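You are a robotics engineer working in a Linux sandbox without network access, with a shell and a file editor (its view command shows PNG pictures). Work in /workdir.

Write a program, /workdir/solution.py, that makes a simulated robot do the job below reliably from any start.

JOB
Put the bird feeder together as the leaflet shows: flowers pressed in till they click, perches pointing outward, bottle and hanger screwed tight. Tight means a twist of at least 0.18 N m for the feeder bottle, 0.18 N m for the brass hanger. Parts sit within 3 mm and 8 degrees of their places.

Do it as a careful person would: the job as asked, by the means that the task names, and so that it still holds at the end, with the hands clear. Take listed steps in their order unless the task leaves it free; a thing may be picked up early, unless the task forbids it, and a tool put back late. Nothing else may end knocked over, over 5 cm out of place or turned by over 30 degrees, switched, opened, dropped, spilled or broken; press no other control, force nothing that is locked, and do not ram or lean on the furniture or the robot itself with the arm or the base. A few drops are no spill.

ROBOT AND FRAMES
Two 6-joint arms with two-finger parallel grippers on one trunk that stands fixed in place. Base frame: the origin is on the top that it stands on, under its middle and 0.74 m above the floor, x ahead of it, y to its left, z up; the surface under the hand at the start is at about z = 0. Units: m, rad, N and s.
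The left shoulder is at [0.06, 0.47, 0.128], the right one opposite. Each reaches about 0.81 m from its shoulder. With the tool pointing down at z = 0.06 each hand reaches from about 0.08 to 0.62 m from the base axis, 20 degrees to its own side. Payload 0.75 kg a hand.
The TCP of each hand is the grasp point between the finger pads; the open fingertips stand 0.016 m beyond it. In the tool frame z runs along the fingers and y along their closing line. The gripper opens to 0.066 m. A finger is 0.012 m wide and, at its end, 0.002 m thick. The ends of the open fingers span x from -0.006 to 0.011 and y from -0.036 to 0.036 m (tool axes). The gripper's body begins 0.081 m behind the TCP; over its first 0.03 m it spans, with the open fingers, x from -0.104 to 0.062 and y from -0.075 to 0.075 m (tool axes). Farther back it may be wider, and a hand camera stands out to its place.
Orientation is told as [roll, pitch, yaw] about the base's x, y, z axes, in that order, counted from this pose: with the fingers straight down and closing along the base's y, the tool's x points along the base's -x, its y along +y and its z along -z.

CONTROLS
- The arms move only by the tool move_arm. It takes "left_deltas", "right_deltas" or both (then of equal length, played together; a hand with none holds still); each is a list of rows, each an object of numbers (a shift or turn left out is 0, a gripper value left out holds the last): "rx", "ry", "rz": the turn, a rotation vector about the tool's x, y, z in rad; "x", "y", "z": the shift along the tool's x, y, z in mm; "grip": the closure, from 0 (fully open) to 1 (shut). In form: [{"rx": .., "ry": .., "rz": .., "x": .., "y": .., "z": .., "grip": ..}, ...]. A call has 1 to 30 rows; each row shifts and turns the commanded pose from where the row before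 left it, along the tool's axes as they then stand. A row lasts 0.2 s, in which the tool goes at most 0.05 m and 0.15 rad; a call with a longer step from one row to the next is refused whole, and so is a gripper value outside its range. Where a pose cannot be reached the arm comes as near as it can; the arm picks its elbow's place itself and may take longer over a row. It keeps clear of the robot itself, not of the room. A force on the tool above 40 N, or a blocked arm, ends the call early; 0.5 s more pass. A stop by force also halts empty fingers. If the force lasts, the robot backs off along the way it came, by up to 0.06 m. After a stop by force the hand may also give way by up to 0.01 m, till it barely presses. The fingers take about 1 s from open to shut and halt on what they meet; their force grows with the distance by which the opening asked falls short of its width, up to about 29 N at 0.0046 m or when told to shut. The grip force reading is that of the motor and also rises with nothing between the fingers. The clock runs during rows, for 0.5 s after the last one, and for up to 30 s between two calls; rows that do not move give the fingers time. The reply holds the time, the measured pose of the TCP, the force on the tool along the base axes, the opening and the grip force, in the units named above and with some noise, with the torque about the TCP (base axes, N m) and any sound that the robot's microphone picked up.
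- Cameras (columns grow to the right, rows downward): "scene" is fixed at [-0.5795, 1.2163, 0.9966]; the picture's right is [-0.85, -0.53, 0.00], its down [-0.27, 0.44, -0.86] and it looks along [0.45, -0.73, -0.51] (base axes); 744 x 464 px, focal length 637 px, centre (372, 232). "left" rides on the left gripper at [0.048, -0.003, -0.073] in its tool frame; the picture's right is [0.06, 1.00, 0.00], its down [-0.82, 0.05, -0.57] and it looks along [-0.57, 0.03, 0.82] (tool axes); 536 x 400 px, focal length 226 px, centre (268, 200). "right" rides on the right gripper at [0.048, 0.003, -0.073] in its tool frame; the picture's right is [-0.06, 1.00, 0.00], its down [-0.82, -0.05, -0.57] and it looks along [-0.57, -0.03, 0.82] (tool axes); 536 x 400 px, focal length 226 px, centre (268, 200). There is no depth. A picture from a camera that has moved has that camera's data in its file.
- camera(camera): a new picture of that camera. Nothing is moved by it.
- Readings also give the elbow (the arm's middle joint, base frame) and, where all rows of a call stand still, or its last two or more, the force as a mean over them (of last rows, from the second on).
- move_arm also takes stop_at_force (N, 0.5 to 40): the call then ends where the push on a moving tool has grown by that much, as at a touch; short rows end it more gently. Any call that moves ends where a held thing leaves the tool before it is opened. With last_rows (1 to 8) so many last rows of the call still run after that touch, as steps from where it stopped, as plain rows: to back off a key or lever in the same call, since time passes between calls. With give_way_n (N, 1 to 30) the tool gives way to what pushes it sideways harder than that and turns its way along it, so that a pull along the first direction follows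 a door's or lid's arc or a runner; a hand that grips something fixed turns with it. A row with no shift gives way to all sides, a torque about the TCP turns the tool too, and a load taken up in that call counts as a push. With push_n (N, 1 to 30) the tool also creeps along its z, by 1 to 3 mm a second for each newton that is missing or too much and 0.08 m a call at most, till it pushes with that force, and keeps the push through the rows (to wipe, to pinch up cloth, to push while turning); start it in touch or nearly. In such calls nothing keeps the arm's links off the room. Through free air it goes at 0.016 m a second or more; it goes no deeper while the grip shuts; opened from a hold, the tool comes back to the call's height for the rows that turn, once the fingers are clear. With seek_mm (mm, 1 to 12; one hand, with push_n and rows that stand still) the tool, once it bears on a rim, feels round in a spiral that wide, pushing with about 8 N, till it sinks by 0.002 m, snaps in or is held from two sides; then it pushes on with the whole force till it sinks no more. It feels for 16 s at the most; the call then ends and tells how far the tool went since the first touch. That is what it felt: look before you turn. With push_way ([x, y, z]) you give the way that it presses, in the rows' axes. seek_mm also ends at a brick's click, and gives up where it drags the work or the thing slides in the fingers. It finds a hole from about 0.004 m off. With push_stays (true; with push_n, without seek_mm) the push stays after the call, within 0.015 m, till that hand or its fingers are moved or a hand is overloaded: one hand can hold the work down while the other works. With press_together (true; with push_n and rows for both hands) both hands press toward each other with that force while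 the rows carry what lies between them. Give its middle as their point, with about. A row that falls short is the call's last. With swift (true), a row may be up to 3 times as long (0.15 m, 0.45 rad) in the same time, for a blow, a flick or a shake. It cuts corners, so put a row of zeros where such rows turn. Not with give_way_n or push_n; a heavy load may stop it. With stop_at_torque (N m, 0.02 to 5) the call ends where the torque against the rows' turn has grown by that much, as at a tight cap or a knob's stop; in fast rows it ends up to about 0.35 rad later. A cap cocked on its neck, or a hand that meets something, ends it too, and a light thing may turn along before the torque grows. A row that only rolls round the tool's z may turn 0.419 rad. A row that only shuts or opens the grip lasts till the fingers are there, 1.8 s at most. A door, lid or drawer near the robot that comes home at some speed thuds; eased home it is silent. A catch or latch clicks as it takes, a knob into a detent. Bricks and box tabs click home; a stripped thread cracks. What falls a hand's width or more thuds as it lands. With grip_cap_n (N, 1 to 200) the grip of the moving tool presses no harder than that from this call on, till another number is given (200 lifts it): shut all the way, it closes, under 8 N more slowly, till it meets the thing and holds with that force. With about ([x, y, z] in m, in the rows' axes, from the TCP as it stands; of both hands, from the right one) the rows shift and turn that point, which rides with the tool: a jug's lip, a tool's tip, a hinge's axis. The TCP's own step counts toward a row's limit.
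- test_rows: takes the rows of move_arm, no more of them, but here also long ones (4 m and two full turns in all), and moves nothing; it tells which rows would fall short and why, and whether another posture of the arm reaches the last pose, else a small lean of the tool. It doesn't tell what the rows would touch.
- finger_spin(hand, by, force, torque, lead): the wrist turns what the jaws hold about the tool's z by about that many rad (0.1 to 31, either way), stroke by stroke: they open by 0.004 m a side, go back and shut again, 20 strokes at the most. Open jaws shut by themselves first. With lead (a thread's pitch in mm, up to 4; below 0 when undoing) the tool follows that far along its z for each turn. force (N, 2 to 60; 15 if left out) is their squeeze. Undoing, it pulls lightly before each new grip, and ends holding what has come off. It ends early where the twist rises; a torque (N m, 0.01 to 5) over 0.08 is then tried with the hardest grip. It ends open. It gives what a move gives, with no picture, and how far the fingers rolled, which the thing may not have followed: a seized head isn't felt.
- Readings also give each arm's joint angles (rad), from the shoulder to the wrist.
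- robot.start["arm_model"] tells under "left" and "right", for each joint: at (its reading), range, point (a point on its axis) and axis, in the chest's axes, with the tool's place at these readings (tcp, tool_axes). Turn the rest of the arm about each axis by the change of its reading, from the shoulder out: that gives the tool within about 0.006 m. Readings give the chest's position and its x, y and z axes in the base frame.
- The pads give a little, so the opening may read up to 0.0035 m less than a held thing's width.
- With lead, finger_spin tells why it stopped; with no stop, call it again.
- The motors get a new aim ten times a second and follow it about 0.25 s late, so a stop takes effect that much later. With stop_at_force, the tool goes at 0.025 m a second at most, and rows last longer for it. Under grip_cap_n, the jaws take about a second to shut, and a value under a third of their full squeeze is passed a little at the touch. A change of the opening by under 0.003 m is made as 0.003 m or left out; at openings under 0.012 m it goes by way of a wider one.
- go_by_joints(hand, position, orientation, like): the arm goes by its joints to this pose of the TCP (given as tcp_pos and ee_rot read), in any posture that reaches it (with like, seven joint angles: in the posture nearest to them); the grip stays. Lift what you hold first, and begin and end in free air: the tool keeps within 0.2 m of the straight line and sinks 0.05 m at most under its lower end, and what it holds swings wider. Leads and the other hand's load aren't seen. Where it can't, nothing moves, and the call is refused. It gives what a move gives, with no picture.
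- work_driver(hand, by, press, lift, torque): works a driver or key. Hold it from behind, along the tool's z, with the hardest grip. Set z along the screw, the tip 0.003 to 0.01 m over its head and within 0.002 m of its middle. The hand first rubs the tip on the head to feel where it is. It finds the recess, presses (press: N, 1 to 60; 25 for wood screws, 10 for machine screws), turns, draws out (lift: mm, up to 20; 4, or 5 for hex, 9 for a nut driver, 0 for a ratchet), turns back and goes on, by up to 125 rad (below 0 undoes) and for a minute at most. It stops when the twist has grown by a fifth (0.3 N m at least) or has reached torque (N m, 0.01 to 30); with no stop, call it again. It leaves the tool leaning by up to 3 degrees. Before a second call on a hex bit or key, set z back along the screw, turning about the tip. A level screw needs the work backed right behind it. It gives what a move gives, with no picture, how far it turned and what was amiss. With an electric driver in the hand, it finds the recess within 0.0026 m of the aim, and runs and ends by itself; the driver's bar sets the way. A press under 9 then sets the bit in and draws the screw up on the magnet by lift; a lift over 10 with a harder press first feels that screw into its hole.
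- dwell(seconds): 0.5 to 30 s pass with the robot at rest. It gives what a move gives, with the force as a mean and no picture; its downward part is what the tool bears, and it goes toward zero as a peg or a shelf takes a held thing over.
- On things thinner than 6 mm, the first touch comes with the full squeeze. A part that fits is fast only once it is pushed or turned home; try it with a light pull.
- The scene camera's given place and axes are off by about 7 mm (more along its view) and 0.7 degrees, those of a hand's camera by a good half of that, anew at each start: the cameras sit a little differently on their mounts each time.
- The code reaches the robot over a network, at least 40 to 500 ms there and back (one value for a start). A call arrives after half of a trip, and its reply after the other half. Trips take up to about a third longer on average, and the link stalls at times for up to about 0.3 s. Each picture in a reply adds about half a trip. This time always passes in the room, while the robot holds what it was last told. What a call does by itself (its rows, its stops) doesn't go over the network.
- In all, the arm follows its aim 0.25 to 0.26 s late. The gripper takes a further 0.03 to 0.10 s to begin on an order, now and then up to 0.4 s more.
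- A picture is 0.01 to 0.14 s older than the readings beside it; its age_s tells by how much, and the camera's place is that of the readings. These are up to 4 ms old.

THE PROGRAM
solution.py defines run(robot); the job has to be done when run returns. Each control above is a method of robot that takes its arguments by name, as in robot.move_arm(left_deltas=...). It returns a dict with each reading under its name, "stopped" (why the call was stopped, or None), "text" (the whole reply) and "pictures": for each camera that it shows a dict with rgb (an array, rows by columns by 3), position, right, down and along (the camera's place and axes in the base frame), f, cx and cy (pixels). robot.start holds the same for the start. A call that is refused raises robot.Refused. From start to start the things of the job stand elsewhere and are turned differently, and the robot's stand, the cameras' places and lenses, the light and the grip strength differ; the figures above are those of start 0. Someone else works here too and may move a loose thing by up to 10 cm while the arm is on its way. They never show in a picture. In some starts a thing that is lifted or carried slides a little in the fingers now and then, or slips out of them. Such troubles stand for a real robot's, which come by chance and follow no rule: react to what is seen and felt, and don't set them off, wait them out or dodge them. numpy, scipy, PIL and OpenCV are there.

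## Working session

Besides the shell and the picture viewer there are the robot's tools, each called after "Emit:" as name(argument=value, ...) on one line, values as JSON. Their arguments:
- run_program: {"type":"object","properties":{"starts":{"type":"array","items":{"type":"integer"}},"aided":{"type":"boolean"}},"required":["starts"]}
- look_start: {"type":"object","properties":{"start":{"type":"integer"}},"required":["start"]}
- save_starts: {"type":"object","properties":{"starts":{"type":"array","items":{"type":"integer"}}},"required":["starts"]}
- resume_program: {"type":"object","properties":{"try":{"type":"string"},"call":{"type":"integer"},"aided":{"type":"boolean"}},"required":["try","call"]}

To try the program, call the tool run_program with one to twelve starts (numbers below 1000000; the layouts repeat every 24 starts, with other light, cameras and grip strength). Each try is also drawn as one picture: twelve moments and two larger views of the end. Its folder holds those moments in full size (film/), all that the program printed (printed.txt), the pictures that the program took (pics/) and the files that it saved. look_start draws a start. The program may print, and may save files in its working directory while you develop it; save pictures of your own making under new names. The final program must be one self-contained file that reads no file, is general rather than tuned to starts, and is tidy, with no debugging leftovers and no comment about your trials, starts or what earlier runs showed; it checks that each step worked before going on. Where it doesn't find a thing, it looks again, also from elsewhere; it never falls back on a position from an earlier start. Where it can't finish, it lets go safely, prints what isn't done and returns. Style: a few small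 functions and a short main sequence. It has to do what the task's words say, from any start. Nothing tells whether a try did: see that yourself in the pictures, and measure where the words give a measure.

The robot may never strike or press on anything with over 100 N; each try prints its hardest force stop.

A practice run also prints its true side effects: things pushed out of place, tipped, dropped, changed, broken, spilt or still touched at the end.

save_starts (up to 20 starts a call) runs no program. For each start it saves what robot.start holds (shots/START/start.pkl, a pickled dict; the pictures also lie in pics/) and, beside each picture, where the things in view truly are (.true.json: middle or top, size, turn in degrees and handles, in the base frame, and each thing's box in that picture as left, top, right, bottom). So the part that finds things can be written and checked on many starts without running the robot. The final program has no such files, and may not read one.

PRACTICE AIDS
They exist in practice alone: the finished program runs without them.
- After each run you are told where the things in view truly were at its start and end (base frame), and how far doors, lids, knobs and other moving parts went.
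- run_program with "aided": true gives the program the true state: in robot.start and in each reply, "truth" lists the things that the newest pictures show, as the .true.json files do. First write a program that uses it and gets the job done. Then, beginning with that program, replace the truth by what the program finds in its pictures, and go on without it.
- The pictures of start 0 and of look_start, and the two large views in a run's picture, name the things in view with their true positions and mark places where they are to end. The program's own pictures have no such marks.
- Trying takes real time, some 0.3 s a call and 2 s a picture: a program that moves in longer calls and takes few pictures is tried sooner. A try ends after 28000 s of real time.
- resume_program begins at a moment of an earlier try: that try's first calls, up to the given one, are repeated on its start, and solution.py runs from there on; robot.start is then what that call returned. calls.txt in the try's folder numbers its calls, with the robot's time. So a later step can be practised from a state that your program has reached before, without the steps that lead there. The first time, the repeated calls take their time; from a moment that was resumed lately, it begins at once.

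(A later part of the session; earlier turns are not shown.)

```bash
cd /workdir && cut -c1-175 runs/$(ls runs | tail -1)/out.txt | sed 's/ brace .*//' | head -230
```

```text
#323 CHECKPOINT bottle0 323
#327 plan bottle [488.45 127.51  29.18] 90 left tilts 30 60 None [400. -80.   0.]
#332 pick bottle left miss [-0.44 -0.22 -0.47] q 0.59 open 0.0567 32.6
#335 held bottle [-0.08 -0.2  -0.05] [-0.07  0.51  0.04] q 0.69 273 274 open 0.0567
#337 put [ 0.08 -0.25  0.27] [-2.0, 2.8, 1.8]
#344 plan bottle [400.99 -80.42  76.82] 0 right tilts 0 0 0 [227.01 -15.1   39.18]
#349 pick bottle right miss [0.35 0.73 0.5 ] q 0.67 open 0.0562 33.1
#354 held bottle [ 0.26 -0.08  2.43] [ 0.21  0.79 -0.49] q 0.6 207 211 open 0.0559
#354 dish [-0.21 -0.06  0.13] [ 0.19 -0.18  0.17] 0.72 183
#355 lined [-0.05 -0.79  1.08]
#360 lower [-1.5  -1.97  9.48] [4.0, 11.8, 17.9]
#361 borne [227.14 -13.13 154.68] q5 -2.809 F [-6.2, -12.2, 8.0] twist -0.018 open 0.0559 32.2
#363 first turn [226.45 -11.7  151.76] q5 2.799 F [-6.4, -13.4, 3.1] twist 0.057 open 0.0559 32.5
#364 held bottle [ 0.04  0.16 -0.09] [-0.21  0.57  1.17] q 0.59 207 211 open 0.0559
#364 dish [ 1.73 -2.7  -0.12] [-0.06  0.08 -3.4 ] 0.68 186
#364 over [-1.53 -0.66  6.82] [-0.04  0.86 41.09]
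#368 in place bottle [ 0.09  0.13 -0.07] [ 0.04 -0.04  0.73] 0.52 130 colour 0.95 dish 0.64
#370 dish [ 0.02 -0.14 -0.3 ] [ 0.02  0.04 -0.01] 0.65 329
#373 regrip miss [-0.72  0.44 -0.46]
#375 regripped [226.55 -12.21 151.13] q5 -2.798 F [-3.7, -11.4, 0.1] twist 0.049 open 0.0564 32.9
#377 stroke [226.54 -11.91 150.72] q5 -1.754 F [-0.3, -1.5, 13.7] twist 0.096 open 0.0564 32.8
#378 stroke [226.55 -12.21 150.23] q5 -0.694 F [-1.3, -3.5, 12.7] twist 0.048 open 0.0564 33.0
#379 stroke [225.64 -12.52 149.7 ] q5 0.367 F [2.9, 6.9, 18.5] twist 0.053 open 0.0564 32.2
#380 stroke [225.24 -11.62 149.09] q5 1.432 F [1.5, 2.2, 14.0] twist 0.089 open 0.0564 32.8
#381 stroke [226.04 -11.81 148.52] q5 2.482 F [-2.6, -3.5, 11.4] twist 0.016 open 0.0564 33.2
#384 dish [0.19 0.73 0.37] [-0.06 -0.04 -0.16] 0.62 404
#386 regrip miss [0.87 0.19 1.28]
#388 regripped [225.83 -11.92 146.91] q5 -2.799 F [2.1, 5.3, 1.8] twist 0.025 open 0.0567 33.2
#390 stroke [226.23 -12.23 146.41] q5 -1.751 F [2.4, 4.3, 18.3] twist 0.055 open 0.0567 32.9
#391 stroke [226.34 -13.02 146.02] q5 -0.694 F [-4.1, -6.9, 11.0] twist 0.048 open 0.0567 32.9
#392 stroke [224.75 -12.92 145.12] q5 0.366 F [-5.5, -10.8, 9.6] twist 0.046 open 0.0564 32.7
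#393 stroke [224.34 -12.13 144.9 ] q5 1.423 F [-1.2, -3.1, 11.7] twist 0.054 open 0.0564 33.1
#394 stroke [224.84 -11.72 144.21] q5 2.485 F [0.5, 3.7, 13.7] twist 0.039 open 0.0564 33.2
#397 dish [ 0.28 -0.02 -0.07] [-0.01  0.02 -0.49] 0.63 411
#398 regrip miss [0.24 1.03 1.05]
#400 regripped [225.63 -11.92 144.32] q5 -2.802 F [0.8, 2.9, 0.4] twist 0.019 open 0.0564 33.0
#402 stroke [225.83 -12.22 143.82] q5 -1.752 F [2.6, 2.4, 17.6] twist 0.045 open 0.0564 32.1
#403 stroke [225.74 -12.42 143.22] q5 -0.693 F [-1.4, -6.8, 12.1] twist 0.019 open 0.0564 32.8
#404 stroke [224.15 -12.22 142.72] q5 0.318 F [-1.3, -8.2, 11.4] twist 0.847 open 0.0564 32.8
#406 tighten [224.14 -12.32 142.52] q5 0.338 F [6.2, 11.3, 34.0] twist 0.726 open 0.0564 32.8
#411 in place perch [-0.  0.  0.] [-0.  0. -0.] 0.0 0 colour 0 dish 0.62
#415 in place perch [ 0.43  0.14 -1.3 ] [-0.17  1.28  2.76] 0.6 61 colour 0.68 dish 0.66
#415 in place perch [ 0.22  0.27 -1.47] [0.26 0.9  0.8 ] 0.67 58 colour 0.76 dish 0.62
#415 in place perch [ 0.23  0.33 -1.55] [-0.2   1.54  0.23] 0.64 68 colour 0.6 dish 0.62
#415 in place perch [ 0.28  0.35 -1.1 ] [-0.01  0.48  0.46] 0.67 68 colour 0.57 dish 0.62
#415 CHECKPOINT moat0 415
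#417 plan moat [489.37 371.78  12.39] 0 left tilts 15 15 0 [224.59 -12.9  159.07]
#422 pick moat left miss [-0.63 -0.18  1.04] q 0.92 open 0.0525 16.0
#426 held moat [ 0.18 -0.27 -0.13] [-0.01 -0.07 -0.28] q 0.79 239 238 open 0.0525
#426 dish [ 0.27  0.16 -0.32] [-0.01 -0.19  0.15] 0.54 133
#427 lined [-0.46  0.14  0.94]
#446 lower [-0.25 -0.64  0.86] [0.4, -1.2, 7.0]
#448 held moat [-0.01 -0.    0.03] [ 0.01 -0.11 -0.45] q 0.79 242 242 open 0.0525
#448 dish [ 0.08 -0.4  -0.06] [0.12 0.05 0.24] 0.71 88
#448 over [-0.84 -0.88  0.44] [-0.47  0.12  0.12]
#451 in place moat [ 0.01  0.   -0.05] [ 0.01 -0.09  0.17] 0.83 235 colour 0.88 dish 0.81
#451 CHECKPOINT hanger0 451
#454 plan hanger [ 204.06 -334.81    8.5 ] 108 right tilts 0 0 None [ 302.87 -365.     16.98]
#462 pick hanger right miss [ 0.38  0.73 -0.93] q 0.73 open 0.025 32.8
#465 held hanger [ 0.23 -0.18  0.93] [ 0.13 -0.1   4.09] q 0.56 67 71 open 0.0244
#467 put [0.84 0.34 1.61] [0.4, -1.0, 1.0]
#472 plan hanger [ 326.34 -363.49    8.26] 108 right tilts 43 50 None [ 325.   -371.02    3.38]
#482 pick hanger right miss [-0.82  1.04 -1.21] q 0.67 open 0.0244 33.5
#486 held hanger [ 1.38 -0.26 -0.72] [ 0.06 -0.42  1.09] q 0.58 91 101 open 0.0244
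#488 put [-1.91  0.6  -1.02] [-5.7, 0.4, -1.7]
#493 plan hanger [ 326.76 -372.6    22.42] 0 right tilts 0 0 11 [225.13 -13.76 186.59]
#501 pick hanger right miss [-1.09  1.45 -1.17] q 0.66 open 0.0247 33.7
#505 held hanger [ 0.13 -0.1  -0.62] [-0.21 -0.07 -1.88] q 0.59 68 68 open 0.0247
#505 dish [-0.41  0.04  0.76] [-0.03  0.16  0.18] 0.75 300
#514 lined [-0.29 -0.6   0.9 ]
#521 lower [-0.17  1.    6.35] [6.1, 22.7, 10.0]
#522 borne [222.75 -14.29 202.26] q5 -2.786 F [-5.5, -14.0, 3.1] twist -0.053 open 0.0247 33.4
#524 first turn [224.24 -14.17 200.29] q5 2.786 F [4.2, 12.3, 19.4] twist 0.085 open 0.0247 32.8
#525 held hanger [ 0.19 -0.22 -1.54] [-0.61  0.01  1.75] q 0.57 65 59 open 0.0247
#525 dish [ 0.02  0.08 -0.45] [ 0.11 -0.03 -0.39] 0.61 273
#525 over [-0.79  0.77  3.19] [-0.45  1.05 39.35]
#529 in place hanger [ 0.57 -0.78 -2.98] [-0.16  1.07 -0.83] 0.6 63 colour 0.73 dish 0.68
#531 dish [ 0.1   0.14 -0.1 ] [-0.01  0.02  0.26] 0.68 311
#536 regrip miss [ 0.35 -0.01  0.29]
#538 regripped [221.88 -16.29 205.41] q5 -2.802 F [-4.1, -7.6, 0.4] twist -0.054 open 0.0247 32.5
#540 stroke [221.67 -15.7  205.  ] q5 -1.753 F [6.1, 17.3, 24.7] twist 0.002 open 0.0247 32.9
#541 stroke [221.87 -15.8  204.9 ] q5 -0.693 F [-2.7, -8.3, 6.8] twist 0.03 open 0.0247 33.0
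#542 stroke [222.67 -15.8  204.51] q5 0.362 F [-2.5, -6.5, 10.8] twist 0.035 open 0.0247 33.2
#543 stroke [223.17 -16.09 204.11] q5 1.422 F [-3.1, -10.4, 7.0] twist 0.041 open 0.0247 33.4
#544 stroke [222.47 -16.49 203.91] q5 2.486 F [2.5, 1.5, 16.3] twist 0.038 open 0.0247 32.8
#547 dish [-1.23  2.43  0.11] [ 0.04  0.03 -0.34] 0.61 278
#549 regrip miss [-0.31 -0.25  1.03]
#551 regripped [221.39 -18.61 205.7 ] q5 -2.803 F [-2.6, -4.8, 0.0] twist 0.05 open 0.025 32.8
#553 stroke [221.28 -18.21 205.28] q5 -1.759 F [1.3, 4.3, 16.9] twist 0.036 open 0.025 33.0
#554 stroke [221.38 -18.21 205.28] q5 -0.701 F [4.4, 10.7, 22.3] twist 0.021 open 0.025 33.8
#555 stroke [221.78 -18.31 204.99] q5 0.362 F [2.0, 4.3, 16.8] twist 0.009 open 0.025 33.0
#556 stroke [221.89 -18.61 204.8 ] q5 1.423 F [4.6, 10.6, 20.9] twist -0.022 open 0.025 32.7
#557 stroke [221.59 -18.91 204.29] q5 2.483 F [6.2, 14.9, 24.2] twist -0.005 open 0.025 33.6
#560 dish [-0.08  0.2   0.05] [0.01 0.   0.05] 0.61 280
#562 regrip miss [-0.17  0.56  0.51]
#564 regripped [222.18 -17.91 202.89] q5 -2.805 F [5.2, 17.3, 9.0] twist -0.04 open 0.0242 33.2
#566 stroke [222.28 -18.31 202.39] q5 -1.755 F [2.8, 6.6, 20.7] twist 0.045 open 0.0242 33.1
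#567 stroke [221.89 -19.02 201.89] q5 -0.702 F [0.0, -1.4, 18.1] twist 0.004 open 0.0242 33.1
#568 stroke [221.19 -18.92 201.87] q5 0.363 F [-1.5, -5.4, 12.1] twist 0.033 open 0.0242 33.2
#569 stroke [221.08 -18.42 201.66] q5 1.427 F [0.1, -0.7, 14.4] twist 0.073 open 0.0242 33.6
#570 stroke [221.28 -17.82 201.17] q5 2.482 F [-4.0, -11.9, 7.5] twist 0.04 open 0.0242 32.7
#573 dish [-0.26 -0.12 -0.18] [ 0.02 -0.02 -0.02] 0.62 292
#576 regrip miss [0.32 0.31 1.38]
#578 regripped [222.19 -18.32 200.4 ] q5 -2.802 F [-0.5, -2.7, 0.0] twist 0.001 open 0.0234 33.1
#580 stroke [222.19 -18.92 199.59] q5 -1.759 F [1.4, 5.2, 20.2] twist 0.027 open 0.0234 32.7
#581 stroke [221.99 -19.42 199.19] q5 -0.698 F [1.1, 2.3, 19.5] twist 0.048 open 0.0234 33.1
#582 stroke [221.39 -19.12 198.88] q5 0.363 F [4.0, 6.2, 21.0] twist 0.063 open 0.0234 33.2
#583 stroke [220.59 -18.72 197.88] q5 1.394 F [2.6, 5.9, 17.5] twist 0.505 open 0.0239 32.4
#585 tighten [220.   -18.52 194.48] q5 1.422 F [2.2, 3.4, 26.2] twist 0.298 open 0.0239 33.3
#586 tighten [219.3  -18.52 193.17] q5 1.434 F [-0.2, -2.6, 21.5] twist 0.328 open 0.0239 32.9
#592 in place perch [-0.02  0.54 -0.02] [-0.16  0.18  1.5 ] 0.34 24 colour 0.31 dish 0.56
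#597 in place perch [ 0.52  0.13 -1.44] [-0.48  1.36  1.75] 0.58 58 colour 0.67 dish 0.66
#597 in place perch [ 0.06  0.11 -0.94] [0.13 0.5  0.27] 0.54 31 colour 0.8 dish 0.57
#597 in place perch [ 0.17 -0.02 -0.9 ] [0.26 0.29 0.24] 0.55 30 colour 0.69 dish 0.56
#597 in place perch [0.03 0.12 0.1 ] [-0.04  0.    0.42] 0.74 16 colour 0.75 dish 0.56
```

```bash
cd /workdir; wc -l src/*.py; cat src/a_geom.py src/b_arm.py
```

```text
  102 src/a_geom.py
  231 src/b_arm.py
  201 src/c_vision.py
  128 src/d_parts.py
  288 src/e_world.py
  208 src/f_look.py
   98 src/g_plan.py
  137 src/h_handle.py
  188 src/i_fit.py
  150 src/j_job.py
 1731 total
"""Put the bird feeder together with two arms, guided by their hand cameras.

Poses are 4x4 matrices in the base frame; shapes are lists of convex point sets.
"""
import copy
import functools
import itertools

import cv2
import numpy as np
from scipy.optimize import least_squares
from scipy.spatial import ConvexHull
from scipy.spatial.transform import Rotation

MM = 0.001
DEG = np.pi / 180
X, Y, Z = np.eye(3)
inv = np.linalg.inv
norm = np.linalg.norm


class Trouble(Exception):
    """A step could not be done."""


class Setback(Trouble):
    """One try at a step failed; it may be tried again."""


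class Blocked(Setback):
    """A part cannot be gripped or brought to its goal as things lie."""


# ---------------------------------------------------------------- geometry

def pose(shift=(0, 0, 0), turn=(0, 0, 0)):
    """Pose, or stack of poses, from shifts and rotation vectors."""
    shift, turn = np.broadcast_arrays(np.asarray(shift, float), np.asarray(turn, float))
    T = np.zeros(shift.shape[:-1] + (4, 4))
    R = Rotation.from_rotvec(turn.reshape(-1, 3).copy()).as_matrix()
    T[..., :3, :3], T[..., :3, 3], T[..., 3, 3] = R.reshape(T[..., :3, :3].shape), shift, 1
    return T


def turned(axis, angle):
    return pose(turn=np.multiply.outer(angle, axis))


def raised(T, height):
    return pose(height * Z) @ T


def rotvec(T):
    return Rotation.from_matrix(T[..., :3, :3]).as_rotvec()


def apply(T, points):
    return points @ np.swapaxes(T[..., :3, :3], -1, -2) + (
        T[..., None, :3, 3] if np.ndim(points) > 1 else T[..., :3, 3])


def tilt(T):
    return np.arccos(np.clip(T[..., 2, 2], -1, 1))


def ramp(x, zero, one):
    return np.clip((x - zero) / (one - zero), 0, 1)


def around(n):
    return np.arange(n) * 2 * np.pi / n


def lathe(*profile, n=24):
    """Solid of revolution through (radius, height) pairs in mm."""
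    a, grow = around(n), 1 + (np.pi / n) ** 2 / 3
    return MM * np.vstack([np.c_[grow * r * np.cos(a), grow * r * np.sin(a), np.full(n, z)]
                           for r, z in profile])


def ring(*profile, n=24):
    rims = lathe(*profile, n=n).reshape(-1, n, 3)
    return [rims[:, [i - 1, i]].reshape(-1, 3) for i in range(n)]


def box(xs, ys, zs):
    """Box between limits in mm."""
    return MM * np.array([(x, y, z) for x in xs for y in ys for z in zs], float)


def skin(pieces, spacing):
    """Points spread over the surface of a shape."""
    points = []
    for piece in pieces:
        for corners in piece[ConvexHull(piece).simplices]:
            n = int(norm(corners - np.roll(corners, 1, 0), axis=1).max() / spacing * 2) + 1
            mix = [(i, j, n - i - j) for i in range(n + 1) for j in range(n + 1 - i)]
            points.append(np.array(mix) / n @ corners)
    points = np.vstack(pieces + points)
    return points[np.unique(np.round(points / spacing), axis=0, return_index=True)[1]]


# ---------------------------------------------------------------- arms

DOWN = turned(Y, np.pi)                 # the tool's axes at roll = pitch = yaw = 0
UPPER_ARM = np.array([0.05955, 0, 0.3])
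FOREARM, HAND = 0.3, 0.1998
LOWEST = np.array([-2.9, -1.7, 0.1, -2.6, 0.25, -2.9])
HIGHEST = np.array([2.9, 1.15, 2.9, 2.6, 2.1, 2.9])
STRETCH = 0.598                         # farthest the wrist is sent from the shoulder
SLIP = np.array([2, 3, 4, 5, 5, 5]) * 0.001     # the least that each joint moves by
STIFFNESS = np.array([150, 275, 240, 50, 50, 15])   # of the joints, in N m per rad
WIDEST = 0.066


def finger(side, opening):
    """One finger in the tool's axes: its blade and its root."""
    blade = MM * np.array([(-2, 0, 16.4), (9, 0, 16.4), (-2, 2, 16.4), (9, 2, 16.4),
                           (19, 5, -38), (19, 26, -38), (-21, 5, -38), (-21, 26, -38)])
    root = box((-26, 26), (6, 34), (-60, -38))
    return [(piece + Y * opening / 2) * (1, side, 1) for piece in (blade, root)]


def chain(q):
    """Poses of the elbow, the wrist and the TCP from the shoulder, for joint angles q."""
    q = np.moveaxis(q, -1, 0)
    elbow = (turned(Z, q[0]) @ turned(Y, q[1]) @ pose(UPPER_ARM) @ turned(Y, q[2] - np.pi / 2))
    wrist = elbow @ pose(FOREARM * X) @ turned(X, q[3]) @ turned(Y, q[4])
    return elbow, wrist, wrist @ turned(X, q[5]) @ pose(HAND * X, np.pi / 2 * Y)


def lag(q, way):
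    """How far the soft joints rest from their aim after moving the given way."""
    elbow, wrist, tool = chain(q)
    lever = [(T[..., :2, 3] * np.stack([np.cos(q[..., 0]), np.sin(q[..., 0])], -1)).sum(-1)
             for T in (elbow, wrist, tool)]
    load = 7.0 * lever[0] + 6.4 * lever[1] + 3.2 * lever[2]
    sag, band = np.zeros(q.shape), np.zeros(q.shape) + (3, 7.5, 7, 3.5, 4, 3.5)
    sag[..., 1], sag[..., 2] = 3.9 + 2.95 * load, 8
    band[..., 1] += 1.95 * np.abs(load)
    return 0.001 * (sag - way * band)


class Arm:
    """One arm. Its readings are off by constant joint offsets, which calibrate() finds."""

    def __init__(self, robot, name):
        self.robot, self.name = robot, name
        side = 1 if name == "right" else -1
        self.signs = np.array([side, 1, 1, side, 1, side])
        self.base = pose((0.06, -0.47 * side, 0.128))
        self.home = pose((0.3, -0.47 * side, 0.3)) @ DOWN
        self.offset = np.zeros(6)
        self.trim = np.zeros(6)         # learnt part of each joint's lag
        self.held, self.heard = None, ""
        self.other = None
        self.balance = np.float32(1)    # colour balance of its camera
        self.read(robot.start)
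        self.aim, self.aim_known = self.reading, False
        self.given_mount = inv(self.tool) @ camera_pose(robot.start["pictures"][name])
        self.mount = self.given_mount

    def forward(self, q):
        return self.base @ chain(q)[2]

    def inverse(self, T):
        """Joint angles for tool poses, and how far within the arm's limits they lie."""
        wrist = T[..., :3, 3] - HAND * T[..., :3, 2] - self.base[:3, 3]
        span, upper = norm(wrist, axis=-1), norm(UPPER_ARM)
        kink = np.arctan2(UPPER_ARM[0], UPPER_ARM[2])
        d = np.clip(span, 0.05, STRETCH + 0.006)
        q0 = np.arctan2(wrist[..., 1], wrist[..., 0])
        q1 = (np.arccos(wrist[..., 2] / span) - kink
              - np.arccos((upper ** 2 + d ** 2 - FOREARM ** 2) / (2 * upper * d)))
        q2 = kink + np.arccos((d ** 2 - upper ** 2 - FOREARM ** 2) / (2 * upper * FOREARM))
        M = turned(Y, np.pi / 2 - q1 - q2) @ turned(Z, -q0) @ T @ turned(Y, -np.pi / 2)
        q = np.stack([q0, q1, q2, np.arctan2(M[..., 1, 0], -M[..., 2, 0]),
                      np.arccos(np.clip(M[..., 0, 0], -1, 1)),
                      np.arctan2(M[..., 0, 1], M[..., 0, 2])], -1)
        room = np.minimum(q - self.offset - LOWEST, HIGHEST + self.offset - q).min(-1)
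        return q, np.minimum(room, 10 * np.minimum(STRETCH - span, span - 0.17))

    def joints_read(self, T):
        return self.inverse(T)[0]

    def read(self, reply):
        turn = Rotation.from_euler("xyz", reply[self.name + "_ee_rot"]).as_rotvec()
        self.reading = self.joints_read(pose(reply[self.name + "_tcp_pos"], turn) @ DOWN)
        self.opening = reply[self.name + "_opening"]
        self.reply = reply

    @property
    def q(self):
        return self.reading + self.offset

    @property
    def tool(self):
        return self.forward(self.q)

    def rows(self, rows, **options):
        """Play rows; False if they ended early, after which neither arm's aim is known."""
        reply = self.robot.move_arm(**{self.name + "_deltas": rows}, **options)
        self.heard += reply.get("heard") or ""
        ended = reply["stopped"] or "out of reach" in reply["text"]
        for arm in (self, self.other):
            arm.read(reply)
            if ended:
                arm.aim, arm.aim_known = arm.reading, False
        if self.held and self.opening < self.held.width - 3.5 * MM:
            part = self.held.part
            part.T, part.support = part.kind.grounded(self.tool @ self.held.T), 0
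            self.held = None
            raise Setback(f"the {part.kind.name} slipped out of the fingers")
        return not ended

    @property
    def twist(self):
        """The torque against a forward roll of the tool."""
        return -self.forward(self.reading)[:3, 2] @ self.reply[self.name + "_torque"]

    def roll(self, angle):
        """Turn the last joint to an angle."""
        n = int(abs(angle - self.aim[5]) / 0.41) + 1
        rows = [{"rz": float(angle - self.aim[5]) / n}] * n
        self.aim = np.r_[self.aim[:5], angle]
        self.rows(rows)

    def grip(self, opening, force=200):
        if abs(opening - self.opening) > 1.5 * MM:
            closure = float(np.clip(1 - opening / WIDEST, 0, 1))
            self.rows([{"grip": closure}, {}], grip_cap_n=force)

    def play(self, aims):
        """Command a series of joint readings; False if the move was stopped."""
        rows = []
        for aim in np.clip(aims, LOWEST - 0.03, HIGHEST + 0.03):
            for n in itertools.count(2):
                poses = self.forward(np.linspace(self.aim, aim, n))
                steps = inv(poses[:-1]) @ poses[1:]
                shifts, turns = steps[:, :3, 3] / MM, rotvec(steps)
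                if norm(shifts, axis=1).max() < 48 and norm(turns, axis=1).max() < 0.145:
                    break
            rows += [dict(zip(("x", "y", "z", "rx", "ry", "rz"), values))
                     for values in np.c_[shifts, turns].tolist()]
            self.aim = aim
        rows.append({})
        return all(self.rows(rows[i:i + 30]) for i in range(0, len(rows), 30))

    def aims(self, path, boost=0.0):
        """What to command for a series of true joint angles: each joint is led by its lag."""
        way = np.clip(np.diff(path, axis=0, prepend=[self.q]) / 0.0004, -1, 1)
        return path - self.offset - lag(path, way) - self.trim + way * boost

    def follow(self, path, boost=0.0):
        """Move through true joint angles and come to rest."""
        aims = self.aims(np.vstack([path, path[-1]]), boost)
        return self.play(np.insert(aims, -1, aims[-2], 0))

    def glide(self, goal, step=0.012):
        """Move the tool straight to a pose, by steps of the given length."""
        start = self.tool
        move = inv(start) @ goal
        n = int(max(norm(move[:3, 3]), 0.2 * norm(rotvec(move))) / step) + 1
        t = np.arange(1, n + 1)[:, None] / n
        return self.follow(self.inverse(start @ pose(t * move[:3, 3], t * rotvec(move)))[0])

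    def sink(self, depth):
        """Go down step by step, till something holds the hand up; gives how much is left to go."""
        start, left = self.tool, []
        path = self.inverse(pose(-np.outer(np.arange(0.002, depth + 0.007, 0.002), Z)) @ start)[0]
        for aim in self.aims(path):
            free = self.play([aim])
            left.append(depth + (self.tool - start)[2, 3])
            if not free or left[-1] < 1 * MM or (len(left) > 2 and left[-3] - left[-1] < 1 * MM):
                break
        return left[-1]

    def bear(self, force):
        """Bear straight down on what the hand touches; 0 takes the strain out of the joints."""
        aim = self.aims((self.q - force * self.jacobian()[2] / STIFFNESS)[None])[0]
        if self.aim_known:
            self.play(np.linspace(self.aim, np.r_[aim[:5], self.aim[5]], 2 + int(force / 7))[1:])

    def miss(self, goal):
        move = inv(self.tool) @ goal
        return max(norm(move[:3, 3]), 0.04 * norm(rotvec(move)))

    def jacobian(self):
        """Shift and turn of the tool, in the base's axes, for a small move of each joint."""
        tool, moved = self.tool, self.forward(self.q + 1e-4 * np.eye(6))
        return np.c_[(moved - tool)[:, :3, 3], rotvec(moved @ inv(tool))].T / 1e-4

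    def settle(self, goal, aside=1.2 * MM, above=1.5 * MM, tries=8):
        """Nudge the tool onto a pose. The joints slip in jumps, so as few as possible move."""
        scale = 1 / np.array([aside, aside, above, 0.02, 0.02, 0.02])
        boost = np.zeros(6)
        for _ in range(tries):
            q, tool = self.q, self.tool
            error = scale * np.r_[(goal - tool)[:3, 3], rotvec(goal @ inv(tool))]
            if max(norm(error[:2]), *np.abs(error[2:])) < 1:
                return True
            J, choices = scale[:, None] * self.jacobian(), []
            for used in list(itertools.product((0, 1), repeat=6))[1:]:
                step = np.linalg.lstsq(J * used, error, rcond=None)[0] * used
                step = np.sign(step) * np.maximum(np.abs(step), SLIP)
                choices.append((norm(error - J @ step) ** 2 + norm(J * used * SLIP * 0.7) ** 2, step))
            step = min(choices, key=lambda choice: choice[0])[1]
            if not self.follow(q + step[None], boost):
                break
            stuck = np.abs(self.q - q) < 0.3 * np.abs(step)
            boost = np.where(stuck, boost + 0.002, 0)
            self.trim += 0.25 * np.clip(self.q - q - step, -0.01, 0.01) * ~stuck
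        return False

    def jump(self, q):
        """Go by the joints, which also makes the commanded pose known."""
        aim = q - self.offset - lag(q, np.clip((q - self.q) / 0.01, -1, 1))
        T = self.forward(aim)
        angles = Rotation.from_matrix((T @ DOWN)[:3, :3]).as_euler("xyz")
        try:
            self.read(self.robot.go_by_joints(
                hand=self.name, position=T[:3, 3].tolist(), orientation=angles.tolist(),
                like=np.insert(aim * self.signs, 2, 0).tolist()))
        except self.robot.Refused:
            self.follow(q[None])
            return
        self.aim_known = not self.reply["stopped"]
        self.aim = aim if self.aim_known else self.reading

    def picture(self):
        return Picture(self, self.robot.camera(camera=self.name)["pictures"][self.name])
```

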